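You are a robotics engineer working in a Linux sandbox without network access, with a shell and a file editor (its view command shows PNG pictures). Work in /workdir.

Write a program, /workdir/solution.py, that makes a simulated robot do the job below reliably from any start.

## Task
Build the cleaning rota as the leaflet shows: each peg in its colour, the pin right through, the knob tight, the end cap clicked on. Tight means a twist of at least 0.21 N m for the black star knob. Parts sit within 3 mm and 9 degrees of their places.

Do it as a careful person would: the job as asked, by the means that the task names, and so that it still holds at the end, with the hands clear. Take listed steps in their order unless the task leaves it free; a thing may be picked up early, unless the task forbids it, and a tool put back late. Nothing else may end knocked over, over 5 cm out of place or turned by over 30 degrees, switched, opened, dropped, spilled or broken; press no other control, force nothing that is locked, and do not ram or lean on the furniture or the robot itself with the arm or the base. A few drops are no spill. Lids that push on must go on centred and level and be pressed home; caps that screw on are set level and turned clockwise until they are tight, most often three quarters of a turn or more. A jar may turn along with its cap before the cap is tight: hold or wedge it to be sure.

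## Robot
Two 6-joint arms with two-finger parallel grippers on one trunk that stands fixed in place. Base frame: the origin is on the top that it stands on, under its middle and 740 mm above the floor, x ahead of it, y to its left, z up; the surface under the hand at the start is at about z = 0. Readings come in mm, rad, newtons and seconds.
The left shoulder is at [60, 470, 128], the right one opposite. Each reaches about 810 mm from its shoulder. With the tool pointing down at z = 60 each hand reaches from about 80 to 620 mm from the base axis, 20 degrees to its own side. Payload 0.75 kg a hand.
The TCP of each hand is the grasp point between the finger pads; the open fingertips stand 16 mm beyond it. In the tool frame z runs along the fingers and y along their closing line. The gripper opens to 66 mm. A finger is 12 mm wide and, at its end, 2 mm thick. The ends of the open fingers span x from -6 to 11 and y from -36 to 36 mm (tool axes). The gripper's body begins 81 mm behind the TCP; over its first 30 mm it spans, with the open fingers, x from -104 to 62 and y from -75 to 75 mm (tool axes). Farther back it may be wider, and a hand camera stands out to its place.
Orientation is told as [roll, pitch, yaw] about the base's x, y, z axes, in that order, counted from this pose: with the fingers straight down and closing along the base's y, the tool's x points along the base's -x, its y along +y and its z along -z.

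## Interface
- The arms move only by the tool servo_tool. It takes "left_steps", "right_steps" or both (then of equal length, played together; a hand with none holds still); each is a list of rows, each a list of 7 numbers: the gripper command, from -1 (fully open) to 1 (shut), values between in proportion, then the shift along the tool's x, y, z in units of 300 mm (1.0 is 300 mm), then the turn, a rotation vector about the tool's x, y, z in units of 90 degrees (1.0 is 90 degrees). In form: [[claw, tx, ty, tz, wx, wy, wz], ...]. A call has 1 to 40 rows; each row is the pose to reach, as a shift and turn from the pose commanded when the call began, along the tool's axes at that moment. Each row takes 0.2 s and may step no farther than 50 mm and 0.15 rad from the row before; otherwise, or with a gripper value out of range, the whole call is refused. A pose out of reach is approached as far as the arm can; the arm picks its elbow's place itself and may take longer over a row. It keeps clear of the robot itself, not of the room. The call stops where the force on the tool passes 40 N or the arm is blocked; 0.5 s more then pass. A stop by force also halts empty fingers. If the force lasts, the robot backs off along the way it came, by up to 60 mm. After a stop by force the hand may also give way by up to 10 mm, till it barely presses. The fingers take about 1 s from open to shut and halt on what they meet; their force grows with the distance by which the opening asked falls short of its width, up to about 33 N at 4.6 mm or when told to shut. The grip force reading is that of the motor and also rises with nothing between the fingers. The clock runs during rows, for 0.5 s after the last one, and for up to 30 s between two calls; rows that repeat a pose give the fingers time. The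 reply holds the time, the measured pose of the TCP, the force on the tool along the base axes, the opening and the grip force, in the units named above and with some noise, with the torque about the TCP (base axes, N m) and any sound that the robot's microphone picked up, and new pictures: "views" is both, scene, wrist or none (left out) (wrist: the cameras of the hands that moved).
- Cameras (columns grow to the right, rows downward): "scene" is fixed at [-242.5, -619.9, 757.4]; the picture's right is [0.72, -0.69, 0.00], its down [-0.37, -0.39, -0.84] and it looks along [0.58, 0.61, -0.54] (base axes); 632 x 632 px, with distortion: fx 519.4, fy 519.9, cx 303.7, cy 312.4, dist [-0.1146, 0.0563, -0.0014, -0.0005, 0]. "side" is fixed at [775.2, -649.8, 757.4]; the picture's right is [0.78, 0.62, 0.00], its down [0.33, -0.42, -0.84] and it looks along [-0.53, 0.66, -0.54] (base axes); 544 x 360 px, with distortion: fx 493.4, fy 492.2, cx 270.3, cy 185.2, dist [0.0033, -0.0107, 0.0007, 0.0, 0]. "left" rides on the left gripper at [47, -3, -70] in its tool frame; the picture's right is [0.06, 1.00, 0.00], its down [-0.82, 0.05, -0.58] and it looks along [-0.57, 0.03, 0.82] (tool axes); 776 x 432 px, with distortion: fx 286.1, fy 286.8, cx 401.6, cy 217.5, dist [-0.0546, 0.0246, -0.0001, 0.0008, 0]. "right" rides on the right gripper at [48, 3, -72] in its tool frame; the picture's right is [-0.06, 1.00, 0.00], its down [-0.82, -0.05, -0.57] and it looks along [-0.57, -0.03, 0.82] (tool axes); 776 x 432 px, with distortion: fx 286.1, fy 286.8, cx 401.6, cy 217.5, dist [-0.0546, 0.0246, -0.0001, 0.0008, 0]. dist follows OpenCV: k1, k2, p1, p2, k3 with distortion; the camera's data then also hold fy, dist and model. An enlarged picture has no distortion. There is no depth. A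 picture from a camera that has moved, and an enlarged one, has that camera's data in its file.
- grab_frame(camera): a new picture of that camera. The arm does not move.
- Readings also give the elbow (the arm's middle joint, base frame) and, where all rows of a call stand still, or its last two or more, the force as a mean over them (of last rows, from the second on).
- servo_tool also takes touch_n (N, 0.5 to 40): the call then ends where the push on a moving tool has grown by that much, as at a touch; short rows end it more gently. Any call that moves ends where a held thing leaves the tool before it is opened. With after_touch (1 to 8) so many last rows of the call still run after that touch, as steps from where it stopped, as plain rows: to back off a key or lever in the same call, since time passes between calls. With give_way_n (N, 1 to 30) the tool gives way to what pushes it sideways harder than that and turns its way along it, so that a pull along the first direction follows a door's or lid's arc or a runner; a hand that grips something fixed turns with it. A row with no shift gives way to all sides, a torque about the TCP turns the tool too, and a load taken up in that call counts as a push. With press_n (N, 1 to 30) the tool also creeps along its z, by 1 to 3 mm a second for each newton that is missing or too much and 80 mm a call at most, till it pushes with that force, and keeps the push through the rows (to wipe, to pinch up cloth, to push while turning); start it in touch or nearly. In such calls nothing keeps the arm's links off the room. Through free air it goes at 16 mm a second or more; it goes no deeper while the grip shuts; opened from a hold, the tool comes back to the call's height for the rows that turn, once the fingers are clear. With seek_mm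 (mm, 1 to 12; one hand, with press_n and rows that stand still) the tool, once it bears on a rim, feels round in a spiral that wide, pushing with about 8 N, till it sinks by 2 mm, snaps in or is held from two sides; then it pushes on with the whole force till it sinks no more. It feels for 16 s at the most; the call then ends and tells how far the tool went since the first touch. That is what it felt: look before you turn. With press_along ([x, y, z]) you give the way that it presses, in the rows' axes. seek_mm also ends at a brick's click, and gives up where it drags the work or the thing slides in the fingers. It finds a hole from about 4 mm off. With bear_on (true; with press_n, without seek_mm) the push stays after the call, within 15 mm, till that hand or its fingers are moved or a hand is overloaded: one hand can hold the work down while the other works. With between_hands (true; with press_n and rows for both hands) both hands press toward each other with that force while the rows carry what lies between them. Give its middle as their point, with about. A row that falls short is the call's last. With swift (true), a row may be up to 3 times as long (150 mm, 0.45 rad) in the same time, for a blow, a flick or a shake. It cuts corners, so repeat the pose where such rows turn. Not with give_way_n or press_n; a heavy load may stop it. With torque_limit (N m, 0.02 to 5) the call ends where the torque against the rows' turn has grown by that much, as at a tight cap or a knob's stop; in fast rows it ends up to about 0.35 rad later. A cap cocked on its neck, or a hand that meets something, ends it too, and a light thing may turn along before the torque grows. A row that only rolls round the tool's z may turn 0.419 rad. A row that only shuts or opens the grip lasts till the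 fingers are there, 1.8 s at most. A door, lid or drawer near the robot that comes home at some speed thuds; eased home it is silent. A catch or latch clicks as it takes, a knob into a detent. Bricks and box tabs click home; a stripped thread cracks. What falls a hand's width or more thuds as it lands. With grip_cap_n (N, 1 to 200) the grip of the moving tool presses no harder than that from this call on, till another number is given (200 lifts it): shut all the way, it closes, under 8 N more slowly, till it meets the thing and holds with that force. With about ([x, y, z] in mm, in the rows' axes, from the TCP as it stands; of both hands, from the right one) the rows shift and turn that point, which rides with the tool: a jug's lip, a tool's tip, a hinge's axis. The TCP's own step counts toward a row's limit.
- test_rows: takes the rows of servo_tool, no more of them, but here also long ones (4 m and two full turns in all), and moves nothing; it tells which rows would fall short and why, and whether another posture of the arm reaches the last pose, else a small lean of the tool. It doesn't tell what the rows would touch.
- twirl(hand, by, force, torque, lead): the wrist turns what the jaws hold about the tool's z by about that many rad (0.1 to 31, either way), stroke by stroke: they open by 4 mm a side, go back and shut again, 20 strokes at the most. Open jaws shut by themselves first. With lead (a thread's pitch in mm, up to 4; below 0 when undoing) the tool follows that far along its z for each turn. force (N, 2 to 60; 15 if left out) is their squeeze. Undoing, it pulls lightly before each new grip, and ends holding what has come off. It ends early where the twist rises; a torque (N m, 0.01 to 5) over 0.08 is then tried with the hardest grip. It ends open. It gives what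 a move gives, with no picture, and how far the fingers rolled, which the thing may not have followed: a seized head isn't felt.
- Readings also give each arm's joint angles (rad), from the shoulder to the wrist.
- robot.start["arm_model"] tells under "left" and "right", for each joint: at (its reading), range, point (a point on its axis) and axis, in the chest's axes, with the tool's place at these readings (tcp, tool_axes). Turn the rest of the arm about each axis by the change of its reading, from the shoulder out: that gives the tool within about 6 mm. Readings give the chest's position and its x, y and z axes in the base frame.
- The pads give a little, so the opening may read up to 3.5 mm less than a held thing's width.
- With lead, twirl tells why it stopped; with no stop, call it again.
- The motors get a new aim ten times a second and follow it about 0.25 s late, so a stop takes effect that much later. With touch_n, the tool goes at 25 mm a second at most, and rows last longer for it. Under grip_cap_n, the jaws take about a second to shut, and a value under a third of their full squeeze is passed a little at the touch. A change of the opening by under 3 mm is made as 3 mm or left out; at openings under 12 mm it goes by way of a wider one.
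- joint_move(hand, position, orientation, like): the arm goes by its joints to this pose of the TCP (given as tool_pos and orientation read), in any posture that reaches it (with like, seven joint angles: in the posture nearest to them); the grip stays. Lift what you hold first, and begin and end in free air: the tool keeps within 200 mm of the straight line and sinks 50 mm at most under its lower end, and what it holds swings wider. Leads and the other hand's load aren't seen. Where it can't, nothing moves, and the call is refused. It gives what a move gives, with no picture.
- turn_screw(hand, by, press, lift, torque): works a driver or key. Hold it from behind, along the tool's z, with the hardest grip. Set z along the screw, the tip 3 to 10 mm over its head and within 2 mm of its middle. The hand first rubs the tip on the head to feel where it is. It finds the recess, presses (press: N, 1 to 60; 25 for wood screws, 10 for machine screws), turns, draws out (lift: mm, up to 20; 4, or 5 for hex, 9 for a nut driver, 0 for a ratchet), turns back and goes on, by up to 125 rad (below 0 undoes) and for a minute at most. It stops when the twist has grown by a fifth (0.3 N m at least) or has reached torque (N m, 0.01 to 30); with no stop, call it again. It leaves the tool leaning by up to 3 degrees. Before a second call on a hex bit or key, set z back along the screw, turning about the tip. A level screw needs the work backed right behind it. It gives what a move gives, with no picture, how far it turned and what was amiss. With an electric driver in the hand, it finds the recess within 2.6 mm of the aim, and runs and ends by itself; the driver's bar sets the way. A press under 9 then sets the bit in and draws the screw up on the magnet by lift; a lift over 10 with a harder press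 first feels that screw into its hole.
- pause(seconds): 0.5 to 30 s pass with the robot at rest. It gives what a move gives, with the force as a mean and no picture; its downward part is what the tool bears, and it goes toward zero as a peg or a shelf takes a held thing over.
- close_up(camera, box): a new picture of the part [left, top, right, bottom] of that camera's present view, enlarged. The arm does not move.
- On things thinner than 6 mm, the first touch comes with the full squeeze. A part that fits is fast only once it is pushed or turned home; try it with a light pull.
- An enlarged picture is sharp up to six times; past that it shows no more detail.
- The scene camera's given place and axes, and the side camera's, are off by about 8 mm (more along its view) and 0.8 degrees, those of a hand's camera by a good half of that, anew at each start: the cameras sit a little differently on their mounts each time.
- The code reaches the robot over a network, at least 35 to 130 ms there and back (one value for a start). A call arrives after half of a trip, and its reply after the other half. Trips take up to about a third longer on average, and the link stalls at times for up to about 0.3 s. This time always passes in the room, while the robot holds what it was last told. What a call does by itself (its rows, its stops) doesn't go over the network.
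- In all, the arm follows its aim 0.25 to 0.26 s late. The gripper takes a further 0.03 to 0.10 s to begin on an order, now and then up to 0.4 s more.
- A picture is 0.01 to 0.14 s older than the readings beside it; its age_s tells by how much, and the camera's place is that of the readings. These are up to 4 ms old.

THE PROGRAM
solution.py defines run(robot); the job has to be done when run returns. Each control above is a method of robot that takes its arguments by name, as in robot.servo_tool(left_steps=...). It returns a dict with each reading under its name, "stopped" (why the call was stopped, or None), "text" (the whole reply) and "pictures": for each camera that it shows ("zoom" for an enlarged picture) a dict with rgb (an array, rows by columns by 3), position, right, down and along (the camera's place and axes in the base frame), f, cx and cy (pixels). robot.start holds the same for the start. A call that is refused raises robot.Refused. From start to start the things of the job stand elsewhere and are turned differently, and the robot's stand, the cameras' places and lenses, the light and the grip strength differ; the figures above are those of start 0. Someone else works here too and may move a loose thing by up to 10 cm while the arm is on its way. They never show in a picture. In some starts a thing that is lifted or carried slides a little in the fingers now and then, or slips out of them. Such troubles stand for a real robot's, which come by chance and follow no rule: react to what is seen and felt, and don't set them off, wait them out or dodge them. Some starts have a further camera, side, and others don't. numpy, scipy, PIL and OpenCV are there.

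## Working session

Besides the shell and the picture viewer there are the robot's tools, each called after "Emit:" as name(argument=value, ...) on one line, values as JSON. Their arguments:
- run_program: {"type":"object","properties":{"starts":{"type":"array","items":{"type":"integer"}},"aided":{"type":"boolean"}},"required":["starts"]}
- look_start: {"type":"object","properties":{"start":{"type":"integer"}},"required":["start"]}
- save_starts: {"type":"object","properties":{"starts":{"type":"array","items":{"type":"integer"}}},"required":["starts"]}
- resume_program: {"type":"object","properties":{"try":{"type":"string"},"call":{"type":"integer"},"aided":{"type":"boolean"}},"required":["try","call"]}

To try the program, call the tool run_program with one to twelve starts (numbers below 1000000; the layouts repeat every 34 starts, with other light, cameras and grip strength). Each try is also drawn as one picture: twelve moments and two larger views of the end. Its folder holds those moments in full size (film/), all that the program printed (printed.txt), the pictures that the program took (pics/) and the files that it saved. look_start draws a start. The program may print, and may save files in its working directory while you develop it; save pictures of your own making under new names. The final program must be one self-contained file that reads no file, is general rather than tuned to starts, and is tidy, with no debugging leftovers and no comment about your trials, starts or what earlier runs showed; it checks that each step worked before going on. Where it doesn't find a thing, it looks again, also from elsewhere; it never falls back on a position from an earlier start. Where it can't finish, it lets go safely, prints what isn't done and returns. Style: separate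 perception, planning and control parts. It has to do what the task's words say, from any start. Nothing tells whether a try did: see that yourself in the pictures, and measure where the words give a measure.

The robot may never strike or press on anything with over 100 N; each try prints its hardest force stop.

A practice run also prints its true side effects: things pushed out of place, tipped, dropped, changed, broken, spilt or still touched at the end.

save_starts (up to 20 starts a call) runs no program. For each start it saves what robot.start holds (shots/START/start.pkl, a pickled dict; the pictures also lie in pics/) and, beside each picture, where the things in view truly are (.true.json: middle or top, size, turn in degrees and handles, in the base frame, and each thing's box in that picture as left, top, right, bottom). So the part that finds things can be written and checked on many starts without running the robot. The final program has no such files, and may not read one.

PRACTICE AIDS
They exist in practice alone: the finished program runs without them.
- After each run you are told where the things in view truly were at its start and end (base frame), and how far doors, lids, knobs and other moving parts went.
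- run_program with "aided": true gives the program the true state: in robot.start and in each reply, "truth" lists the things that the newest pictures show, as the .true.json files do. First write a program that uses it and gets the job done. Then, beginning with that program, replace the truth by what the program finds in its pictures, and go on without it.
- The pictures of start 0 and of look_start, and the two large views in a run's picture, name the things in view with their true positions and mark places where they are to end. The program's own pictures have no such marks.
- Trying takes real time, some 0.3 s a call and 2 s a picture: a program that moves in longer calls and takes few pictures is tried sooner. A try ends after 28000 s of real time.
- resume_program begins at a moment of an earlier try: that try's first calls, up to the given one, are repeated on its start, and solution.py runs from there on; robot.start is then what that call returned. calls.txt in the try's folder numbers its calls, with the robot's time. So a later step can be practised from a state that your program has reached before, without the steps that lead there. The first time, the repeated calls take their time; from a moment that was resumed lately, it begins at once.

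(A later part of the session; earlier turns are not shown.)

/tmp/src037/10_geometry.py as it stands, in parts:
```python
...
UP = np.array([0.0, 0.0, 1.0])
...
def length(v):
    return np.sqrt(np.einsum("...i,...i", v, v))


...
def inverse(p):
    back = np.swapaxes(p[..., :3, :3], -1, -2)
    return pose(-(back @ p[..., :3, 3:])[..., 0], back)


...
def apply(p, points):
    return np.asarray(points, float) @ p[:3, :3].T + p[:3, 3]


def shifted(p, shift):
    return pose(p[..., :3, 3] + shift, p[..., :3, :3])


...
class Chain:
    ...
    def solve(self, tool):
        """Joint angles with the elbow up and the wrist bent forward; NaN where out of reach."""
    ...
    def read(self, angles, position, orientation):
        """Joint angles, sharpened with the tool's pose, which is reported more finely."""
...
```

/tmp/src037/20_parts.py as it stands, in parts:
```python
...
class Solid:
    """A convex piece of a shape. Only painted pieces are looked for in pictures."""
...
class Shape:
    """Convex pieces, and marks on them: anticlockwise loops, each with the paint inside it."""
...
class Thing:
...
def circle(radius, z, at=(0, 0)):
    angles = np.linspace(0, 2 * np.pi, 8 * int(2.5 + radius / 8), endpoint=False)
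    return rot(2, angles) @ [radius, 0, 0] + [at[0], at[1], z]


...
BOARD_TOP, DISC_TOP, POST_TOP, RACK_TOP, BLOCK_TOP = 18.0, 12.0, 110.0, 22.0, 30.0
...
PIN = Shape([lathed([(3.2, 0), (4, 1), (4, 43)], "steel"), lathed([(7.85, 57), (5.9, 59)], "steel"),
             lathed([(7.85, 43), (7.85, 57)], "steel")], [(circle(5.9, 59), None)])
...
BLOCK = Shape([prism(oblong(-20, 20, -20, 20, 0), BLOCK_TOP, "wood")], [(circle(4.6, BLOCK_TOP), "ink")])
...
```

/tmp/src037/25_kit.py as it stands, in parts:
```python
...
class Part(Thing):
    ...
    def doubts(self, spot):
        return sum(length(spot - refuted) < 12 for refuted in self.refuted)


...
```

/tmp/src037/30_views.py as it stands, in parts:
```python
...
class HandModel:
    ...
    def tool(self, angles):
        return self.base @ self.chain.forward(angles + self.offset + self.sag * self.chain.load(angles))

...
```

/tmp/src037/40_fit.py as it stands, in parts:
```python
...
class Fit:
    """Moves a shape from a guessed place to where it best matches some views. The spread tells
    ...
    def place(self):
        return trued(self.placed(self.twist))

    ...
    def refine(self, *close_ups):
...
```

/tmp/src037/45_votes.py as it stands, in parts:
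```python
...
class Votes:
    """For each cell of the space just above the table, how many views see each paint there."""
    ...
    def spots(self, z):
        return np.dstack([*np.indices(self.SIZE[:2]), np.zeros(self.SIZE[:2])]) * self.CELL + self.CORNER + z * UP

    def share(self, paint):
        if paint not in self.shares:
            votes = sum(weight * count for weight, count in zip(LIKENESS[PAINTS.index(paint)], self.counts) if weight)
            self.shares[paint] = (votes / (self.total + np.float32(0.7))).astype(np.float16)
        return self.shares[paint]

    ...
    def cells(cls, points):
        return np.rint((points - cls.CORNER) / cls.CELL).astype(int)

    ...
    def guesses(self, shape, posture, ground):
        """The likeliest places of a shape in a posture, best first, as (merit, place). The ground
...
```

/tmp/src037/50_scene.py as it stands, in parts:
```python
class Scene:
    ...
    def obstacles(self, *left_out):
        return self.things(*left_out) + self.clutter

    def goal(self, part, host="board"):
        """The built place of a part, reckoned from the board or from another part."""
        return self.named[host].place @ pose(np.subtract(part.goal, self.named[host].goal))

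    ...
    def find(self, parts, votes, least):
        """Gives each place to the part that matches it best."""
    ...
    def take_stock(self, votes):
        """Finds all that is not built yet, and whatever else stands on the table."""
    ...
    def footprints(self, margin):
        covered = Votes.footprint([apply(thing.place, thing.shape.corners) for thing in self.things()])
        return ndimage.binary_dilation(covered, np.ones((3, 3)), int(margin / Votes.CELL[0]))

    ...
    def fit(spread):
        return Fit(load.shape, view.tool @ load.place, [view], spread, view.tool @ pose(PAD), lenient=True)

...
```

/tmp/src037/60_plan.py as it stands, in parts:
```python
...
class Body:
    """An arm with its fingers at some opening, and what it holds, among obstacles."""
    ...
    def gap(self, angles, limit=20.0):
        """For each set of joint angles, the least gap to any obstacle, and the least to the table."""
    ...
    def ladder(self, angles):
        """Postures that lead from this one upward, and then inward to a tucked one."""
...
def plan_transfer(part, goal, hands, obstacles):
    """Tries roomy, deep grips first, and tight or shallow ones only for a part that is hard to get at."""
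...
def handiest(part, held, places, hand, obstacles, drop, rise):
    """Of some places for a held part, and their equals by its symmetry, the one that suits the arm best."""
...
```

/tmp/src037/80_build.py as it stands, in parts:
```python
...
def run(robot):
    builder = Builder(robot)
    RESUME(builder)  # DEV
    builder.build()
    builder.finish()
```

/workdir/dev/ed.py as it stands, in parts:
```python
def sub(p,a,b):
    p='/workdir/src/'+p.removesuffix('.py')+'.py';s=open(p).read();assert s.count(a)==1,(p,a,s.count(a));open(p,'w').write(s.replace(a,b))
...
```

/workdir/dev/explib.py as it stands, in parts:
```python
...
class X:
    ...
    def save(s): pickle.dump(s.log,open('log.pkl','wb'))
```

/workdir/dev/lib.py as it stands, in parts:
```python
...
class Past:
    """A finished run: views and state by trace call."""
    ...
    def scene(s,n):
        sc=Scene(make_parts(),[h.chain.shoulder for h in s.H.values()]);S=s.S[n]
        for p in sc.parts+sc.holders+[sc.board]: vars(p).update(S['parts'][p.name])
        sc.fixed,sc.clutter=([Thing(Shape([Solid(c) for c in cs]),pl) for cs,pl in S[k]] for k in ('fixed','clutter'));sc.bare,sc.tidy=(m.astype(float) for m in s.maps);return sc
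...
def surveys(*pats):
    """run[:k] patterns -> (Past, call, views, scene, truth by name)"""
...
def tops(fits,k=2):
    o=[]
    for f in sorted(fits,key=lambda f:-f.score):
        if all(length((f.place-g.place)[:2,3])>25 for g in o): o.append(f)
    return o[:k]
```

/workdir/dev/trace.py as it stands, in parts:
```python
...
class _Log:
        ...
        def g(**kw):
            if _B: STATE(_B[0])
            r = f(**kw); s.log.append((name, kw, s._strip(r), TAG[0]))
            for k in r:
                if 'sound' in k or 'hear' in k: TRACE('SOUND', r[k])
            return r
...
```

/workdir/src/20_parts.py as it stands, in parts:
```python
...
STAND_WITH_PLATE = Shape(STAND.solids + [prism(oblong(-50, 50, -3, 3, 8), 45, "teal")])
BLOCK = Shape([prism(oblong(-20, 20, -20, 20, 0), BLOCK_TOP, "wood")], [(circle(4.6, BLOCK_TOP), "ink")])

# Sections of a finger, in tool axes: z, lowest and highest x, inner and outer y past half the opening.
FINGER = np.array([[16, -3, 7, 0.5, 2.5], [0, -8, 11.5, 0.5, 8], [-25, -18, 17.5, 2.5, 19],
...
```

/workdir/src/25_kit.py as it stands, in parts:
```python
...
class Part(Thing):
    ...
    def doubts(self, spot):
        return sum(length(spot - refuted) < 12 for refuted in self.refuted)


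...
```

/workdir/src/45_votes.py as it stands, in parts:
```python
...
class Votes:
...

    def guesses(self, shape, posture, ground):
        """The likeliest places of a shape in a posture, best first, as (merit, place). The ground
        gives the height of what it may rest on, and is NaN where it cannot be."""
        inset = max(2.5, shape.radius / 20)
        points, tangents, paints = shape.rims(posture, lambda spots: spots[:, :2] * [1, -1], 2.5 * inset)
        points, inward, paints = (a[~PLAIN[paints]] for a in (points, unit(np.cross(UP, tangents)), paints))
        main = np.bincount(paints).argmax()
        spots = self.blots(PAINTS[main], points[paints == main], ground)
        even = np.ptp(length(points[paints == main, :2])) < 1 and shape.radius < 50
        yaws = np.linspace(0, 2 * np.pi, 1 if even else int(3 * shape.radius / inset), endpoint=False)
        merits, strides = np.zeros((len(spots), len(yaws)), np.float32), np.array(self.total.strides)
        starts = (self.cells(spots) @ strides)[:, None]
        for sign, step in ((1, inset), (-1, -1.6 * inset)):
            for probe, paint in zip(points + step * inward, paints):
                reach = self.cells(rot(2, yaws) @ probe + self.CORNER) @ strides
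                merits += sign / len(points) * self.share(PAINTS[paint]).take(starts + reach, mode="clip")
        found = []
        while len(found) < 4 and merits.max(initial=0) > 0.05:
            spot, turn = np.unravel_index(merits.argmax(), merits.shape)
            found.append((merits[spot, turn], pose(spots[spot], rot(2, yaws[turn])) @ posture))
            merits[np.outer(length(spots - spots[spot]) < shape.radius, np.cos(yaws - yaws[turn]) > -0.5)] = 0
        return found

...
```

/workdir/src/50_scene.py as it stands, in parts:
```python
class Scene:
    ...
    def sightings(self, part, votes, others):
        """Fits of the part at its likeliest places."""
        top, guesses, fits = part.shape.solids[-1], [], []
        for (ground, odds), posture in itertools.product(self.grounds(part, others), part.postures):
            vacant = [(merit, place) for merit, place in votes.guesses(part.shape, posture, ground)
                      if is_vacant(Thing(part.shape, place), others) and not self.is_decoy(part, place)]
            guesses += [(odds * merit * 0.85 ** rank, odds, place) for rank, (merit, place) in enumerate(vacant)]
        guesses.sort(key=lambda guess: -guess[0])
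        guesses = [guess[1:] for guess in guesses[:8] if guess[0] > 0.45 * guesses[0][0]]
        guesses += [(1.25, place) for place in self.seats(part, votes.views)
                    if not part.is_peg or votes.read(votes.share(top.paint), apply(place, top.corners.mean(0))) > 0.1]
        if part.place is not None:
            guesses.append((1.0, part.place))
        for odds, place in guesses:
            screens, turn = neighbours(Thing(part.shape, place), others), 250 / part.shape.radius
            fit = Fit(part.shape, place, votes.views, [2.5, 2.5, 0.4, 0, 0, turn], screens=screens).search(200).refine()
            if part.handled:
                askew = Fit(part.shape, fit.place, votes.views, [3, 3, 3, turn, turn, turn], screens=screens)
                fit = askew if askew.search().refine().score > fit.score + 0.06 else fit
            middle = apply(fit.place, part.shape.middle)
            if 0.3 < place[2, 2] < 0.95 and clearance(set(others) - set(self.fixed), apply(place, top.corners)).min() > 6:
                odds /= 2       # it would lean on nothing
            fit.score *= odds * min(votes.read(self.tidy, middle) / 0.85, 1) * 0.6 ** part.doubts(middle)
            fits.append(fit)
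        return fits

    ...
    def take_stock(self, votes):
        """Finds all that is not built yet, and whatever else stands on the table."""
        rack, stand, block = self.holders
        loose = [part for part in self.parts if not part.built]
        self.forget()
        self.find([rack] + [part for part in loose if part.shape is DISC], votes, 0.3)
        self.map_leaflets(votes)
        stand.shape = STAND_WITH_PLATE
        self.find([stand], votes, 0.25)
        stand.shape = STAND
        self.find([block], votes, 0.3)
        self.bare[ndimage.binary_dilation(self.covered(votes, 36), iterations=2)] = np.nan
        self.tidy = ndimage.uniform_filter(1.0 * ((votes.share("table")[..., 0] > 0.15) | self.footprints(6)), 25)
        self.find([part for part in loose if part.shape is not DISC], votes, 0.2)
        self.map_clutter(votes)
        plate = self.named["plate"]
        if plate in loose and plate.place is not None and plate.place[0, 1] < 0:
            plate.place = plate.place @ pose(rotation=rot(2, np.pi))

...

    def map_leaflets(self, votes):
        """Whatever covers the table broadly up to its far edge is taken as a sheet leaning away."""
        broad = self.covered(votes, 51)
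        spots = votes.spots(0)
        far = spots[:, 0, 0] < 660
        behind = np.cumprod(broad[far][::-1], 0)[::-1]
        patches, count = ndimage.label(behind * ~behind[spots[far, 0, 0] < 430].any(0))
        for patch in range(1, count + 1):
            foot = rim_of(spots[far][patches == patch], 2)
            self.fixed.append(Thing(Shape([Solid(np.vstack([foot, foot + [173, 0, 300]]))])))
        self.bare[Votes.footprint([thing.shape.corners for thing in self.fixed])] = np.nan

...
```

```bash
cd /workdir; cat dev/lib.py dev/trace.py dev/xlib.py dev/ed.py dev/build.sh dev/two.sh; echo ------; cat dev/t99.py; echo -----; cat dev/t97.py dev/t98.py
```

```text
import glob,os,sys,time
def TRACE(*a): pass
for f in sorted(glob.glob('/workdir/src/*.py')): exec(compile(open(f).read(),f,'exec'))
from common import *
np.set_printoptions(precision=2,suppress=True,linewidth=170)
def mkhands(d):
    H={}
    for h in ('left','right'):
        c=Chain(d['arm_model'][h],d['chest position'])
        q=c.read(d[h+'_joint angles'],d[h+'_tool_pos'],d[h+'_orientation']);p=d['pictures'][h]
        H[h]=HandModel(c,inverse(c.forward(q))@pose(p['position'],Rotation.from_matrix(np.c_[p['right'],p['down'],p['along']]).as_matrix()))
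    return H
def loadrun(run,tags=None):
    L=pickle.load(open(f'/workdir/runs/{run}/log.pkl','rb'));H=mkhands(L[0][2])
    files={c:sorted(glob.glob(f'/workdir/runs/{run}/pics/*_{c}.png'),key=lambda f:int(os.path.basename(f).split('_')[0])) for c in ('left','right','zoom','scene','side')}
    V=[];last=None
    for c in files:
        k=sum(c in r['pictures'] for _,_,r,_ in L);files[c]=files[c][len(files[c])-k:] if k else []
    for n,(name,kw,r,tag) in enumerate(L):
        if 'left_tool_pos' in r: last=r
        for c,p in r['pictures'].items():
            f=files[c].pop(0) if files[c] else None;h=kw['camera'] if c=='zoom' else c
            if f and h in H and (tags is None or tag in tags) and name!='start':
                q=H[h].chain.read(last[h+'_joint angles'],last[h+'_tool_pos'],last[h+'_orientation'])
                v=View(dict(p,rgb=np.array(Image.open(f))[...,:3]),H[h],q,last[h+'_width']);v.tag=tag;v.side=h;v.file=f;v.call=n;v.zoom=c=='zoom';v.exposure=.77 if v.zoom else 1;V.append(v)
    return L,H,V
class Past:
    """A finished run: views and state by trace call."""
    def __init__(s,run):
        s.run=run;s.L=pickle.load(open(f'/workdir/runs/{run}/log.pkl','rb'));s.S=pickle.load(open(f'/workdir/runs/{run}/state.pkl','rb'));s.maps=s.S.pop('maps');s.H=mkhands(s.L[0][2])
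        for h,(e,t) in zip(s.H.values(),s.S[max(s.S)]['hands']): h.adjust(e);h.table=t
        files={c:sorted(glob.glob(f'/workdir/runs/{run}/pics/*_{c}.png'),key=lambda f:int(os.path.basename(f).split('_')[0])) for c in ('left','right','zoom')}
        for c in files:
            k=sum(c in r['pictures'] for _,_,r,_ in s.L[1:]);files[c]=files[c][len(files[c])-k:] if k else []
        s.pics={};last=None
        for n,(name,kw,r,tag) in list(enumerate(s.L))[1:]:
            if 'left_tool_pos' in r: last=r
            for c,p in r['pictures'].items():
                if c in files: s.pics[n]=(files[c].pop(0),kw['camera'] if c=='zoom' else c,p,last,c=='zoom')
        s.T=[l.split() for l in open(f'/workdir/runs/{run}/trace.txt') if l[:1].isdigit()]
    def view(s,n):
        f,h,p,r,z=s.pics[n];H=s.H[h]
        v=View(dict(p,rgb=np.array(Image.open(f))[...,:3]),H,H.chain.read(r[h+'_joint angles'],r[h+'_tool_pos'],r[h+'_orientation']),r[h+'_width']);v.call=n;v.exposure=.77 if z else 1;return v
    def scene(s,n):
        sc=Scene(make_parts(),[h.chain.shoulder for h in s.H.values()]);S=s.S[n]
        for p in sc.parts+sc.holders+[sc.board]: vars(p).update(S['parts'][p.name])
        sc.fixed,sc.clutter=([Thing(Shape([Solid(c) for c in cs]),pl) for cs,pl in S[k]] for k in ('fixed','clutter'));sc.bare,sc.tidy=(m.astype(float) for m in s.maps);return sc
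def drawfit(fit,v,size=384,zoom=1.3):
    m=apply(fit.place,fit.shape.middle);c=v.project(m);r=min(330,max(20,zoom*fit.shape.radius*v.focal[0]/max(v.depth(m),30)));k=size/2/r
    im=cv2.warpAffine(v.rgb,np.array([[k,0,size/2-k*c[0]],[0,k,size/2-k*c[1]]]),(size,size),flags=cv2.INTER_CUBIC)
    for p in v.project(Outline(fit.shape,fit.place,v,fit.screens).points): cv2.circle(im,tuple(int(a) for a in np.rint((p-c)*k+size/2)),0 if k<1.5 else 1,(255,0,255),-1)
    return im
def surveys(*pats):
    """run[:k] patterns -> (Past, call, views, scene, truth by name)"""
    L=[]
    for pat in pats:
        pat,_,ks=pat.partition(':')
        L+=[(os.path.basename(os.path.dirname(d)),ks or '0') for d in sorted(glob.glob('/workdir/runs/%s/state.pkl'%pat))]
    k0=os.environ.get('HALF')
    for run,ks in (L if k0 is None else L[int(k0)::2]):
        P=Past(run);sv=[(int(t[0]),int(t[2])) for t in P.T if t[1]=='SURVEY']
        for k,(n,m) in enumerate(sv):
            if ks!='a' and str(k) not in ks: continue
            T={t['name']:t for j in range(n+1) for t in P.L[j][2].get('truth',[])}
            yield P,n,[P.view(j) for j in [j for j in P.pics if j<=n][-m:]],P.scene(min(j for j in P.S if j>=n and P.S[j]['parts']['board']['place'] is not None)),T
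def tops(fits,k=2):
    o=[]
    for f in sorted(fits,key=lambda f:-f.score):
        if all(length((f.place-g.place)[:2,3])>25 for g in o): o.append(f)
    return o[:k]

import pickle as _pk, time as _tm, traceback as _tb, os as _os, resource as _rs
from PIL import Image as _Im
TAG = ['']
_T = open('trace.txt', 'w'); _N = [0]; _ST = {}; _FITS = []
def _draw(fit, v, size=256):
    m = apply(fit.place, fit.shape.middle); c = v.project(m); r = min(330, max(20, 1.5*fit.shape.radius*v.focal[0]/max(v.depth(m), 30))); k = size/2/r
    c = np.clip(c, [r*.5, r*.5], v.size-r*.5)
    im = cv2.warpAffine(v.rgb, np.array([[k, 0, size/2-k*c[0]], [0, k, size/2-k*c[1]]]), (size, size), flags=cv2.INTER_CUBIC)
    for p in v.project(Outline(fit.shape, fit.place, v, fit.screens).points): cv2.circle(im, tuple(int(a) for a in np.rint((p-c)*k+size/2)), 0 if k < 1.5 else 1, (255, 0, 255), -1)
    return im
def _fmt(a):
    if isinstance(a, Fit):
        _N[0] += 1
        if a.views:
            im = _draw(a, a.views[-1]); cv2.putText(im, '%d %.2f' % (_N[0], a.score), (3, 14), 0, 0.5, (0, 255, 255)); _FITS.append((_N[0], cv2.imencode('.jpg', im)[1], a.guess, a.place, [getattr(v, 'call', 0) for v in a.views]))
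        return '#%d s%.2f v%.2f' % (_N[0], a.score, a.seen)
    if isinstance(a, (float, np.floating)): return '%.1f' % a
    if isinstance(a, np.ndarray): return '['+' '.join('%.1f' % x for x in a.ravel()).replace('-0.0', '0').replace(' 0.0', ' 0')+']'
    return str(a)
def TRACE(*a): _T.write('%d %s\n' % (len(LOG.log)-1, ' '.join(map(_fmt, a)))); _T.flush()
def _plain(th): return [s.corners for s in th.shape.solids], th.place
def STATE(b):
    sc = b.scene
    _ST[len(LOG.log)-1] = _pk.loads(_pk.dumps(dict(call=len(LOG.log)-1, arm=b.arms.index(b.arm),
        arms=[dict(aim=a.aim, slack=a.slack, asked_opening=a.asked_opening) for a in b.arms],
        load=b.load and (b.held.name, b.load.place), hands=[(h.errors, getattr(h, 'table', None)) for h in b.hands],
        parts={p.name: {k: v for k, v in vars(p).items() if k in ('place', 'score', 'built', 'done', 'handled', 'refuted', 'setbacks')} for p in sc.parts+sc.holders+[sc.board]},
        fixed=[_plain(t) for t in sc.fixed], clutter=[_plain(t) for t in sc.clutter])))
    _ST['maps'] = sc.bare, sc.tidy
    return 't%.0f cpu%.0f' % (b.arm.reply['t'], _tm.process_time())
def RESUME(b):
    if _RES is None: return False
    S, maps = _RES['state'], _RES['maps']; sc = b.scene
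    for a, d, (e, t) in zip(b.arms, S['arms'], S['hands']): a.note(LOG.now); vars(a).update(d); a.hand.adjust(e); a.hand.table = t
    b.arm = b.arms[S['arm']]
    for p in sc.parts+sc.holders+[sc.board]: vars(p).update(S['parts'][p.name])
    sc.fixed, sc.clutter = ([Thing(Shape([Solid(c) for c in cs]), pl) for cs, pl in S[k]] for k in ('fixed', 'clutter'))
    if S.get('load'): b.held = sc.named[S['load'][0]]; b.load = Thing(b.held.shape, S['load'][1])
    b.calibrated = True; b.surveys = 1
    if not _RES.get('survey'):
        def skip():
            del b.survey, b.free_hand
            if b.held: b.insert(b.held)
        b.survey = skip; b.free_hand = lambda: None
    sc.foreign = Votes.footprint([t.shape.corners for t in sc.clutter if t.middle[1] < -120])
    sc.bare, sc.tidy = (m.astype(float) for m in maps)
    return True
_B = []; _bi = Builder.__init__
def _binit(s, *a): _bi(s, *a); _B.append(s)
Builder.__init__ = _binit
_vi = View.__init__
def _vinit(s, *a): _vi(s, *a); s.call = len(LOG.log)-1
View.__init__ = _vinit
class _Log:
    def __init__(s, robot):
        s._r = robot; s.now = s.start = robot.start; s.Refused = robot.Refused
        if _RES: s.start = _RES['start']
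        s.log = [('start', {}, s._strip(s.start), '')]
    def _strip(s, r):
        d = {k: v for k, v in r.items() if k != 'pictures'}
        d['pictures'] = {c: {k: v for k, v in p.items() if k != 'rgb'} for c, p in r.get('pictures', {}).items()}
        d['wall'] = _tm.time(); d['cpu'] = _tm.process_time()
        return d
    def __getattr__(s, name):
        f = getattr(s._r, name)
        def g(**kw):
            if _B: STATE(_B[0])
            r = f(**kw); s.log.append((name, kw, s._strip(r), TAG[0]))
            for k in r:
                if 'sound' in k or 'hear' in k: TRACE('SOUND', r[k])
            return r
        return g
_run = run
def run(robot):
    global LOG, _RES
    _RES = None
    if robot.start['t'] > 1:
        import base64, zlib
        _RES = _pk.loads(zlib.decompress(base64.b64decode(_RESUME[min(_RESUME, key=lambda k: length(np.subtract(k, [*robot.start["left_tool_pos"], *robot.start["right_tool_pos"], robot.start["t"]])))])))
    LOG = _Log(robot)
    try: _run(LOG)
    except Exception: print(_tb.format_exc()[-400:]); TRACE('CRASH', _tb.format_exc())
    finally:
        TRACE('END cpu %.0f mem %d' % (_tm.process_time(), _rs.getrusage(0).ru_maxrss/1024))
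        _pk.dump(LOG.log, open('log.pkl', 'wb')); _ST['maps'] = [m.astype(np.float16) for m in _ST['maps']]; _pk.dump(_ST, open('state.pkl', 'wb')); _pk.dump(_FITS, open('fits.pkl', 'wb'))

def truth(name):
    for t in LOG.log[-1][2].get('truth', []):
        if name in t['name']: return '%s %d %d %d y%d t%d' % (name, *t['centre'], t['yaw'], t['tilt'])
    return name + ' -'
def extra(r): return ' / '.join(l for l in r['text'].split('\n') if not l.startswith(('left_', 'right_', 'chest', 't:', 'left joints')))[:400]
def force(arm): return np.array(arm.reply[arm.side + '_ft_force'])
def begin(robot):
    b = Builder(robot); RESUME(b); return b, b.arm
_PREV = {}
def kicked(but='purple'):
    o = []
    for t in LOG.log[-1][2].get('truth', []):
        n = t['name'].split()[0]
        if 'room' in t['name'] and n != but:
            v = np.r_[t['centre'], t['yaw'], t['tilt']]
            if n in _PREV and 39 < _PREV[n][2] < 44 and _PREV[n][4] < 10:
                d = v - _PREV[n]; d[3] = (d[3] + 180) % 360 - 180
                if abs(d[:3]).max() > 3 or abs(d[3]) > 3: o.append('%s%s' % (n[:3], '!' if abs(d[:3]).max() > 8 else '%d' % d[3]))
            _PREV[n] = v
    return o
def seated(): return sum(39 < v[2] < 44 and v[4] < 10 for v in _PREV.values())
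def watch(*a):
    if k := kicked(): TRACE('KICK', *a, k, truth('disc'), truth('purple'))
    if seated() < 2: raise Setback('gone')
def jmove(arm, aim):
    tool = arm.chain.forward(aim)
    like = np.zeros(7); like[Chain.JOINTS] = aim * arm.chain.sign
    r = arm.robot.joint_move(hand=arm.side, position=tool[:3, 3].tolist(), orientation=Rotation.from_matrix(tool[:3, :3] @ TOOL_DOWN).as_euler('xyz').tolist(), like=like.tolist())
    arm.note(r)
    if r['stopped']: TRACE('STOP', r['stopped'])
    arm.aim, arm.slack = aim, np.clip(arm.slack + (aim - arm.aim) / arm.band(aim), -1, 1)
def jslide(arm, shift, point):
    band, jacobian = arm.band(arm.angles), arm.chain.jacobian(arm.angles, point)
    per_mm, order = np.linalg.inv(jacobian)[:, :3], np.zeros(3)
    for _ in range(60):
        pull = arm.slack * band + per_mm @ order
        moved = pull - np.clip(pull, -band, band)
        order += 0.7 * (arm.hand.as_read(shift) - jacobian[:3] @ moved)
    jmove(arm, arm.chain.solve(shifted(arm.chain.forward(arm.aim), order)))
def f2(v): return '[' + ' '.join('%.2f' % x for x in v) + ']'
def sub(p,a,b):
    p='/workdir/src/'+p.removesuffix('.py')+'.py';s=open(p).read();assert s.count(a)==1,(p,a,s.count(a));open(p,'w').write(s.replace(a,b))
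def cut(p,a,z,b):
    p='/workdir/src/'+p.removesuffix('.py')+'.py';s=open(p).read();assert s.count(a)==1,(p,a);i=s.index(a);j=s.index(z,i) if z else len(s);open(p,'w').write(s[:i]+b+s[j:])
#!/bin/bash
# usage: build.sh [extra files...]  (no extra: final)
cd /workdir; cat src/*.py "$@" > solution.py; python3 -m py_compile solution.py && wc -l solution.py
#!/bin/bash
HALF=0 python3 "$@" > /tmp/h0 2>&1 & HALF=1 python3 "$@" > /tmp/h1 2>&1; wait; cat /tmp/h0 /tmp/h1
------
from lib import *
HOLE=Shape([prism(oblong(-20,20,-20,20,0),BLOCK_TOP)],[(circle(4.6,BLOCK_TOP),'ink')])
for P,n,V,sc,T in surveys(*sys.argv[1:]):
    votes=Votes(V);F={};find=sc.find
    def f(parts,votes,least):
        find([p for p in parts if p.name in('rack','disc','stand','block','pin')],votes,least)
        for p,fit in sc.fits: F.setdefault(p.name,[]).append(fit)
    sc.find=f;sc.take_stock(votes);o=[]
    for fit in tops(F.get('block',[])):
        h=Fit(HOLE,fit.place,V,[1,1,0,0,0,0]).refine();ring=np.mean([votes.read(votes.share('table'),p)>.15 for p in apply(fit.place,circle(33,0))])
        o.append('(%d,%d) %.2f h%.2f r%.2f'%(*fit.place[:2,3],fit.score,h.score,ring))
    o.append('| pin')
    for fit in tops(F.get('pin',[])):
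        m=apply(fit.place,PIN.middle);d=length(m-T['lock pin']['centre']);o.append('%.2f'%fit.score+(' ok%.0f'%d if d<9 else '(%d,%d,%d)'%tuple(m)))
    print(P.run[1:3]+P.run[9:].rjust(3,'_'),*o,flush=True)
-----
from lib import *
run,n,name=sys.argv[1].split(':');P=Past(run);sc=P.scene(int(n));part=[p for p in sc.parts if p.name.startswith(name)][0]
print(part.middle,[t.shape.corners[t.shape.corners[:,2]<1,:2].round().astype(int).tolist() for t in sc.fixed[3:]])
grips,back=grips_of(part,7.5,[0]);T=(levelled(part,part.place)@grips).reshape(-1,4,4)
for h,H in P.H.items():
    B=Body(H,part.width+6,sc.obstacles(part));q=H.solve(T);r=H.solve(shifted(T,45*UP));lean=angle_of(-T[:,2,2]);low=(T[:,2,:3]@B.centres.T+T[:,2,3:]-B.radii).min(1)
    ok=B.reaches(q)&B.reaches(r)&(lean<1.1);print(h,'reach',ok.sum(),'floor',(ok&(low>.2)).sum())
    for i in np.flatnonzero(np.isfinite(q).all(1)&(lean<1.1)&(low>.2))[:40]:
        g={getattr(o,'name','x%d'%k):Body(H,part.width+6,[o]).gap(q[i:i+1],12.)[0][0] for k,o in enumerate(sc.obstacles(part))};k=min(g,key=g.get);G=grips.reshape(-1,4,4)[i]
        print('  p%.0f lean%.0f st%.3f/%.3f q3-5'%(np.degrees(np.arctan2(G[2,0],-G[2,2])),np.degrees(lean[i]),H.chain.stretch(q[i]),H.chain.stretch(r[i])),q[i,3:].round(1),'low%.1f'%low[i],k,'%.0f'%g[k])
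from lib import *
import lib
run,n,name=sys.argv[1].split(':');P=Past(run);sc=P.scene(int(n));part=[p for p in sc.parts if p.name.startswith(name)][0]
PITCHES+= [62,-62,78,-78,96,-96]
grips,back=grips_of(part,7.5,[1.5,3]);T=(levelled(part,part.place)@grips).reshape(-1,4,4);back=np.tile(back,len(grips))
for h,H in P.H.items():
    B=Body(H,part.width+6,sc.obstacles(part));q=H.solve(T);r=H.solve(shifted(T,45*UP));lean=angle_of(-T[:,2,2]);low=(T[:,2,:3]@B.centres.T+T[:,2,3:]-B.radii).min(1)
    ok=np.flatnonzero(B.reaches(q)&B.reaches(r)&(lean<1.1)&(low>-4))
    for i,g in zip(ok,B.gap(q[ok],12.)[0] if len(ok) else []):
        G=grips.reshape(-1,4,4)[i]
        if g>-14: print(h,'p%.0f roll%.0f b%.1f lean%.0f st%.3f/%.3f q3-5'%(np.degrees(np.arctan2(G[2,0],-G[2,2])),np.degrees(np.arcsin(T[i,2,1])),back[i],np.degrees(lean[i]),H.chain.stretch(q[i]),H.chain.stretch(r[i])),q[i,3:].round(1),'low%.1f'%low[i],'gap %.0f %.0f'%(g,B.gap(r[i:i+1],12.)[0][0]))
```

```bash
cd /workdir/dev; cat t93.py; grep -n "SETBACK\|SURVEY\|found\|PIN" ../runs/037_start18/trace.txt | cut -c1-220 | head -30; grep -n "SETBACK\|SURVEY\|found\|PIN" ../runs/037_start11/trace.txt | cut -c1-220| head -30; tail -30 ../runs/037_start16/trace.txt | cut -c1-200
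```

```text
from lib import *
run,n,name=sys.argv[1].split(':');n=int(n);P=Past(run);sc=P.scene(n);part=[p for p in sc.parts if p.name.startswith(name)][0]
print(part.middle,part.place[:3,2])
V=[P.view(k) for k in P.pics if n-62<k<=n]
V=[v for v in V if (abs(v.project(part.middle)-[388,110])<[330,100]).all()]
V.sort(key=lambda v:v.depth(part.middle));ims=[]
for v in V[:3]:
    c=v.project(part.middle);k=420/2/(110*v.focal[0]/v.depth(part.middle))
    im=cv2.warpAffine(v.rgb,np.array([[k,0,210-k*c[0]],[0,k,210-k*c[1]]]),(420,420),flags=cv2.INTER_CUBIC)
    for t in sc.obstacles():
        if length(t.middle-part.middle)<150:
            q=apply(t.place,t.shape.corners);q=q[q[:,2]>q[:,2].max()-2]
            cv2.polylines(im,[cv2.convexHull(np.rint((v.project(q)-c)*k+210).astype(np.int32))],True,(255,0,255) if t is not part else (0,255,255))
    ims.append(im)
sheet(ims,3,'/tmp/a.png')
1:50 SURVEY 24
2:50 found spa 0.75 dis 0.80 poi 0.60 pin 0.22 red 0.80 ora 0.83 yel 0.78 gre 0.79 blu 1.04 pur 0.80 bla 0.77 whi 0.69 col 0.62 kno 0.72 cap 0.89 pla 0.88
105:172 SETBACK pin the fingers cannot get at it
106:225 SURVEY 24
111:233 found pin 0.46 red 0.79 ora 0.83 yel 0.77 gre 0.80 blu 1.06 pur 0.78 bla 0.77 whi 0.66 col 0.61 kno 0.72 cap 0.89 pla 0.88
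112:235 PIN right 53.0 1.8  t346 cpu65
115:244 SETBACK pin the fingers missed it
116:296 SURVEY 24
121:304 found pin 0.32 red 0.80 ora 0.85 yel 0.75 gre 0.78 blu 1.05 pur 0.79 bla 0.77 whi 0.70 col 0.62 kno 0.67 cap 0.88 pla 0.91
122:306 PIN right -87.0 4.4 relay t519 cpu92
125:312 SETBACK pin stopped in row 6 (right hand): the force on the tool passed its limit at 46 N (the readings are from after the stop); the commanded pose is now the measured one
126:362 SURVEY 24
131:370 found pin 0.47 red 0.80 ora 0.82 yel 0.77 gre 0.79 blu 1.06 pur 0.80 bla 0.81 whi 0.70 col 0.60 kno 0.73 cap 0.87 pla 0.93
132:370 SETBACK pin the fingers cannot get at it
133:423 SURVEY 24
138:431 found pin 0.47 red 0.82 ora 0.82 yel 0.76 gre 0.80 blu 1.05 pur 0.78 bla 0.78 whi 0.65 col 0.57 kno 0.72 cap 0.89 pla 0.87
139:433 PIN right 53.0 1.8  t852 cpu139
142:442 SETBACK pin the fingers missed it
1:50 SURVEY 24
2:50 found spa 0.74 dis 0.80 poi 0.63 pin 0.50 red 1.00 ora 0.85 yel 0.77 gre 0.76 blu 1.08 pur 1.07 bla 0.82 whi 0.69 col 0.74 kno 0.81 cap 0.89 pla 0.91
89:158 SETBACK pin the fingers cannot get at it
90:211 SURVEY 24
95:219 found pin 0.48 red 1.00 ora 0.86 yel 0.79 gre 0.77 blu 1.08 pur 1.06 bla 0.79 whi 0.69 col 0.68 kno 0.78 cap 0.92 pla 0.96
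96:219 SETBACK pin the fingers cannot get at it
97:271 SURVEY 24
102:279 found pin 0.35 red 0.96 ora 0.84 yel 0.79 gre 0.75 blu 1.08 pur 1.07 bla 0.79 whi 0.71 col 0.71 kno 0.79 cap 0.87 pla 0.92
103:279 PIN left -15.0 0.3  t576 cpu93
105:281 SETBACK pin it is not where it was
106:332 SURVEY 24
111:340 found pin 0.49 red 0.98 ora 0.85 yel 0.78 gre 0.76 blu 1.09 pur 1.07 bla 0.81 whi 0.68 col 0.74 kno 0.80 cap 0.89 pla 0.91
112:340 SETBACK pin the fingers cannot get at it
113:393 SURVEY 24
118:401 found pin 0.48 red 0.98 ora 0.86 yel 0.80 gre 0.77 blu 1.07 pur 1.05 bla 0.80 whi 0.71 col 0.75 kno 0.78 cap 0.92 pla 0.98
119:401 SETBACK pin the fingers cannot get at it
363   track disc  #124 s0.68 v0.28 [-0.1 0 0 0 0 0]
363    zoom #125 s0.71 v0.40 [-0.1 0 0 0.1 0 0]
364   down 19.5 -0.57 0.96 -1.04 5.5
365   down 17.8 -0.58 0.08 -0.55 4.5
366   down 15 -0.21 -0.07 -0.79 5.2
367   down 13 -0.73 0.03 -0.51 3.7
368   down 10.5 -0.60 0.12 -1.09 4.6
369   down 8.7 -0.48 0.36 -0.59 4.9
370   down 6.9 -0.28 0.19 -0.19 4.3
371   down 5.0 0.06 -0.25 -0.00 4.7
372   down 3.2 0.12 -0.50 -0.86 4.0
373   down 1.4 -0.00 -0.21 -0.11 4.5
376   track disc  #126 s0.60 v0.28 [-0.2 0.1 0.2 -0.1 0 -0.1]
376   track red peg  #127 s0.60 v0.59 [-0.3 0.2 0 0.3 0.8 0.2]
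377 BLUE PEG right -87.0 3.9 relay t554 cpu69
379   track blue peg  #128 s0.80 v0.73 [0.0 -0.5 -0.1 0 0 0.7]
384   shut 19.4 [-0.3 0.1 0.8] [0.3 -0.2 -0.6]
386   held #129 s0.83 v0.60 [0.1 0 0.4 0 0.1 0.2] or #130 s0.82 v0.60 [0.1 -0.1 0.4 0 0.1 0.2]
389   held #131 s0.82 v0.61 [0 0 0.1 0 -0.4 0.1] or #132 s0.82 v0.61 [0 0 0.1 0 -0.5 0.1]
396   track blue peg  #133 s0.83 v0.82 [-1.3 0.8 -0.1 0 0 0.3]
398 BLUE PEG left 53.0 2.6 relay t602 cpu75
401   track blue peg  #134 s0.85 v0.82 [0.3 0.9 -0.1 0 0 -0.3]
407   shut 19.5 [0.4 -0.8 -0.4] [-0.1 0.1 -1.0]
409   held #135 s0.85 v0.41 [-0.1 -0.2 0.3 -0.1 0.1 -0.1] or #136 s0.85 v0.41 [-0.3 -0.2 0.6 -0.1 0 -0.1]
409 SETBACK blue peg there is no free way
410 SETBACK board there is no free way
411 SETBACK board there is no free way
411 SETBACK board there is no free way
411 SETBACK board there is no free way
413 END cpu 79 mem 365
```

```bash
cd /workdir/dev; python3 t93.py 037_start18:370:pin; cp /tmp/a.png /tmp/a18.png; python3 t93.py 037_start11:401:pin; python3 -c "
from PIL import Image
a=Image.open('/tmp/a18.png');b=Image.open('/tmp/a.png');c=Image.new('RGB',(a.width,a.height+b.height));c.paste(a,(0,0));c.paste(b,(0,a.height));c.save('/tmp/b.png')"
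cat > t101.py <<'E'
from lib import *
P=Past('037_start16');sc=P.scene(409);S=P.S[409];name,pl=S['load'];part=sc.named[name];H=P.H['left'];r=P.L[409][2]
q=H.chain.read(r['left_joint angles'],r['left_tool_pos'],r['left_orientation']);print(q,H.tool(q)[:3,3])
B=Body(H,21,sc.obstacles(),Thing(part.shape,pl))
L=B.ladder(q);print(np.array(L));print(B.gap(np.array(L),30.))
for a,b in zip(L,L[1:]): print(np.array(B.gap(np.linspace(a,b,8),30.)).round())
sc0=P.scene(398);p0=sc0.named[name];t=plan_transfer(p0,sc0.goal(p0),list(P.H.values()),sc0.obstacles(p0));print(t.rest,t.cost)
pc=handiest(part,pl,t.rest,H,sc.obstacles(),0,25);g=H.solve(shifted(pc,25*UP)@inverse(pl));print(g)
L=B.ladder(g);print(np.array(L))
for a,b in zip(L,L[1:]): print(np.array(B.gap(np.linspace(a,b,8),30.)).round())
E
python3 t101.py
```

```text
[ 434.94 -227.86    5.55] [0.13 0.99 0.1 ]
[596.38  77.     5.81] [-0.46  0.88  0.1 ]
[-1.37  0.79  1.05 -0.66  1.15  1.47] [  67.37 -117.82   53.73]
[[-1.37  0.79  1.05 -0.66  1.15  1.47]
 [-1.37  0.77  1.01 -0.65  1.2   1.42]
 [-1.37  0.74  0.94 -0.63  1.28  1.36]
 [-1.36  0.61  1.04 -0.62  1.31  1.35]
 [-1.34  0.42  1.16 -0.61  1.38  1.32]
 [-1.37 -0.25  1.8   0.    1.6   1.47]]
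(array([30.  , 30.  , 30.  , 20.3 , 18.74, 30.  ]), array([ 32.83,  57.57,  92.19, 132.18, 192.11, 208.  ]))
[[30. 30. 30. 30. 30. 30. 30. 30.]
 [33. 36. 40. 43. 47. 51. 54. 58.]]
[[30. 30. 30. 30. 30. 30. 30. 30.]
 [58. 63. 67. 72. 77. 82. 87. 92.]]
[[ 30.  30.  28.  26.  25.  23.  22.  20.]
 [ 92.  98. 104. 110. 115. 121. 127. 132.]]
[[ 20.  19.  18.  17.  17.  18.  19.  19.]
 [132. 141. 150. 159. 168. 176. 184. 192.]]
[[ 19.   5.  -6.   1.  23.  30.  30.  30.]
 [192. 198. 202. 206. 209. 209. 209. 208.]]
[[  1.   0.   0.  40.]
 [  0.   1.   0. 205.]
 [  0.   0.   1.   0.]
 [  0.   0.   0.   1.]] 2.6436927039515767
[-1.52  0.49  1.75 -0.17  1.76 -0.16]
[[-1.52  0.49  1.75 -0.17  1.76 -0.16]
 [-1.52  0.44  1.74 -0.17  1.83 -0.17]
 [-1.52  0.38  1.7  -0.18  1.92 -0.19]
 [-1.52  0.25  1.75 -0.18  2.   -0.2 ]
 [-1.52 -0.25  1.8   0.    1.6  -0.16]]
[[16. 16. 18. 21. 21. 21. 21. 21.]
 [25. 29. 32. 36. 39. 43. 46. 50.]]
[[21. 21. 21. 21. 21. 21. 21. 21.]
 [50. 55. 60. 65. 70. 75. 80. 85.]]
[[ 21.  22.  24.  26.  29.  30.  30.  30.]
 [ 85.  91.  97. 103. 108. 114. 119. 125.]]
[[ 30.  30.  30.  30.  30.  30.  30.  30.]
 [125. 131. 139. 149. 160. 174. 190. 207.]]
```

View /tmp/b.png

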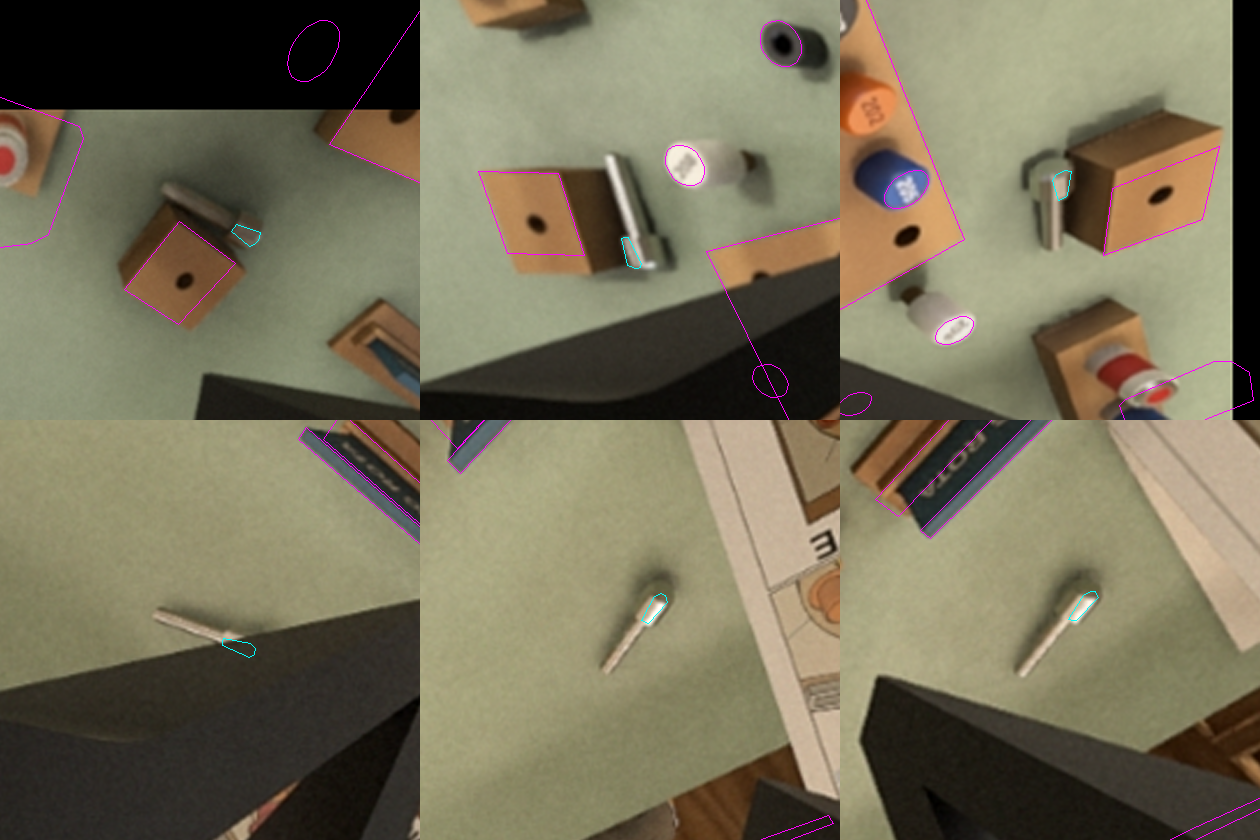

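```bash
cd /workdir/dev; cat > e_.py <<'E'
from ed import *
sub('45_votes','''    def guesses(self, shape, posture, ground):
        """The likeliest places of a shape in a posture, best first, as (merit, place). The ground
        gives the height of what it may rest on, and is NaN where it cannot be."""''','''    def guesses(self, shape, posture, ground, odds):
        """The likeliest places of a shape in a posture, best first, as (merit, place). The ground gives
        the height of what it may rest on, and is NaN where it cannot be; the odds weigh each spot."""''')
sub('45_votes','''        found = []
        while len(found) < 4 and''','''        merits *= odds[tuple(self.cells(spots).T[:2])][:, None]
        found = []
        while len(found) < 6 and''')
sub('50_scene','''        top, guesses, fits = part.shape.solids[-1], [], []
''','''        top, guesses, fits = part.shape.solids[-1], [], []
        likely = np.minimum(self.tidy / 0.85, 1) * 0.6 ** part.doubts(votes.spots(0))
''')
sub('50_scene','votes.guesses(part.shape, posture, ground)','votes.guesses(part.shape, posture, ground, likely ** 2)')
sub('50_scene','''            middle = apply(fit.place, part.shape.middle)
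            if 0.3''','''            if 0.3''')
sub('50_scene','''            fit.score *= odds * min(votes.read(self.tidy, middle) / 0.85, 1) * 0.6 ** part.doubts(middle)
''','''            if part.shape is BLOCK:
                odds *= min(Fit(BLOCK_HOLE, fit.place, votes.views, [1, 1, 0, 0, 0, 0]).refine().score / 0.7, 1) ** 2
            fit.score *= odds * votes.read(likely, apply(fit.place, part.shape.middle))
''')
sub('25_kit','return sum(length(spot - refuted) < 12 for refuted in self.refuted)','return sum(length((spot - refuted)[..., :2]) < 12 for refuted in self.refuted)')
sub('20_parts','''[(circle(4.6, BLOCK_TOP), "ink")])
''','''[(circle(4.6, BLOCK_TOP), "ink")])
BLOCK_HOLE = Shape([Solid(BLOCK.corners)], BLOCK.marks)
''')
E
python3 e_.py; sed -i 's/for fit in tops(F.get(.block.,\[\])):/for fit in tops(F.get("block",[])):/' t99.py; cat > t102.py <<'E'
from lib import *
for P,n,V,sc,T in surveys(*sys.argv[1:]):
    votes=Votes(V);g=votes.guesses
    def gg(shape,*a):
        r=g(shape,*a)
        if shape is BLOCK: print(P.run,n,['%.2f(%d,%d)'%(m,*p[:2,3]) for m,p in r])
        return r
    votes.guesses=gg;find=sc.find
    def f(parts,votes,least):
        find([p for p in parts if p.name in('rack','disc','stand','block')],votes,least)
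    sc.find=f;sc.take_stock(votes)
E
time bash two.sh t102.py '037_start18:01' '037_start18:23' 037_start11 037_start6
```

```text
037_start18 50 ['0.44(432,-339)', '0.40(-66,732)', '0.38(294,729)', '0.38(135,891)', '0.37(465,-81)', '0.36(453,-228)']
037_start18 225 ['0.44(432,-339)', '0.40(-66,714)', '0.38(-66,873)', '0.38(135,891)', '0.38(189,891)', '0.37(294,732)']
037_start11 50 ['0.44(444,27)', '0.42(-72,717)', '0.41(726,789)', '0.40(435,-132)', '0.40(-90,546)', '0.39(573,-357)']
037_start18 296 ['0.44(-66,753)', '0.42(432,-339)', '0.38(291,729)', '0.37(450,-228)', '0.36(465,-81)', '0.36(729,-267)']
037_start18 362 ['0.43(432,-339)', '0.40(-66,729)', '0.39(465,-237)', '0.38(-66,-366)', '0.38(291,726)', '0.37(453,-228)']
037_start6 50 ['0.46(441,-225)', '0.42(429,-384)', '0.40(417,-486)', '0.40(189,867)', '0.40(276,687)', '0.36(429,-492)']
real	0m23.057s
user	0m42.684s
sys	0m0.742s
```

```bash
cd /workdir/dev; cat > e_.py <<'E'
from ed import *
sub('50_scene','''        self.find([block], votes, 0.3)
''','''        self.map_tidiness(votes)
        self.find([block], votes, 0.3)
''')
sub('50_scene','''        self.tidy = ndimage.uniform_filter(1.0 * ((votes.share("table")[..., 0] > 0.15) | self.footprints(6)), 25)
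''','''        self.map_tidiness(votes)
''')
sub('50_scene','''    def map_leaflets(self''','''    def map_tidiness(self, votes):
        """How much of what lies round each spot is bare table or a known thing."""
        known = 1.0 * ((votes.share("table")[..., 0] > 0.15) | self.footprints(6))
        outer, inner = (size ** 2 * ndimage.uniform_filter(known, size) for size in (27, 15))
        self.tidy = (outer - inner) / (27 ** 2 - 15 ** 2)

    def map_leaflets(self''')
E
python3 e_.py; cat > t99.py <<'E'
from lib import *
for P,n,V,sc,T in surveys(*sys.argv[1:]):
    votes=Votes(V);F={};find=sc.find;sc.named['pin'].refuted=()
    def f(parts,votes,least):
        find([p for p in parts if p.name in('rack','disc','stand','block','pin')],votes,least)
        for p,fit in sc.fits: F.setdefault(p.name,[]).append(fit)
    sc.find=f;sc.take_stock(votes);o=[]
    for fit in tops(F.get('block',[])): o.append('%.2f(%d,%d)'%(fit.score,*fit.place[:2,3]))
    o.append('| pin')
    for fit in tops(F.get('pin',[])):
        m=apply(fit.place,PIN.middle);d=length(m-T['lock pin']['centre']);o.append('%.2f'%fit.score+(' ok%.0f #%d'%(d,F['pin'].index(fit)) if d<9 else '(%d,%d,%d)'%tuple(m)))
    print(P.run[1:3]+P.run[9:].rjust(3,'_'),*o,flush=True)
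E
time bash two.sh t99.py '037_start18:01' '037_start18:23' 037_start11:012 037_start11:34 '037_start1[456]' '037_start?' '033*' '031*' '020_start0'
```

```text
37_18 0.15(430,-339) 0.03(747,458) | pin 0.32(223,-108,6) 0.31(227,-136,6)
37_18 0.19(430,-340) 0.09(481,-10) | pin 0.34(263,28,28) 0.28(272,-392,6)
37_11 0.53(442,26) 0.12(432,-134) | pin 0.49 ok2 #1 0.40 ok7 #3
37_11 0.54(442,26) 0.11(432,-134) | pin 0.48 ok2 #1 0.41 ok7 #2
37_11 0.54(442,16) 0.11(432,-133) | pin 0.48 ok3 #0 0.39 ok6 #3
37_14 0.56(441,12) 0.12(430,-138) | pin 0.48 ok3 #0 0.42(548,520,6)
37_16 0.52(435,-233) 0.17(427,-384) | pin 0.50 ok3 #0 0.36 ok8 #2
37__9 0.53(438,-176) 0.14(428,-337) | pin 0.45 ok2 #1 0.38 ok3 #6
33_13 0.46(519,-152) 0.05(746,433) | pin 0.57 ok5 #8 0.45(572,319,6)
33__3 0.53(439,16) 0.11(429,-134) | pin 0.50 ok2 #0 0.37 ok1 #4
33__7 0.56(444,-170) 0.17(435,-330) | pin 0.54 ok7 #0 0.41(557,-197,7)
31__1 0.53(439,24) 0.15(429,-135) | pin 0.49 ok2 #0 0.37 ok5 #4
31_17 0.58(440,-130) 0.11(428,-290) | pin 0.49 ok7 #0 0.36 ok7 #4
31_27 0.51(460,-161) 0.17(432,-332) | pin 0.50 ok3 #0 0.45(544,-467,6)
20__0 0.58(439,17) 0.15(430,-242) | pin 0.55 ok2 #0 0.40 ok4 #2
37_18 0.15(430,-339) 0.04(747,508) | pin 0.36(318,-295,6) 0.32(331,-399,29)
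37_18 0.15(430,-339) 0.04(744,531) | pin 0.34(318,-316,6) 0.31(216,-37,29)
37_11 0.52(442,26) 0.10(432,-134) | pin 0.49 ok3 #0 0.41 ok6 #3
37_11 0.55(442,26) 0.11(432,-134) | pin 0.48 ok3 #0 0.41 ok7 #4
37_15 0.55(440,-125) 0.09(432,-286) | pin 0.49 ok2 #0 0.40 ok2 #3
37__6 0.55(438,-225) 0.14(428,-385) | pin 0.49 ok2 #0 0.39 ok3 #3
33_10 0.55(439,-176) 0.18(429,-336) | pin 0.50 ok2 #0 0.41 ok1 #3
33_29 0.14(436,-281) 0.05(741,-178) | pin 0.41 ok7 #2 0.33(358,-201,29)
33__5 0.58(439,-80) 0.12(427,-239) | pin 0.53 ok4 #0 0.40 ok3 #1
33__8 0.58(437,27) 0.16(428,-241) | pin 0.56 ok4 #0 0.41 ok4 #2
31_12 0.53(440,-172) 0.16(431,-333) | pin 0.56 ok2 #0 0.41 ok2 #2
31__2 0.56(439,-224) 0.04(456,-94) | pin 0.49 ok1 #0 0.38 ok3 #2
31__4 0.53(407,-222) 0.18(436,-332) | pin 0.65 ok7 #8 0.43(551,258,6)
real	3m16.042s
user	5m50.559s
sys	0m1.862s
```

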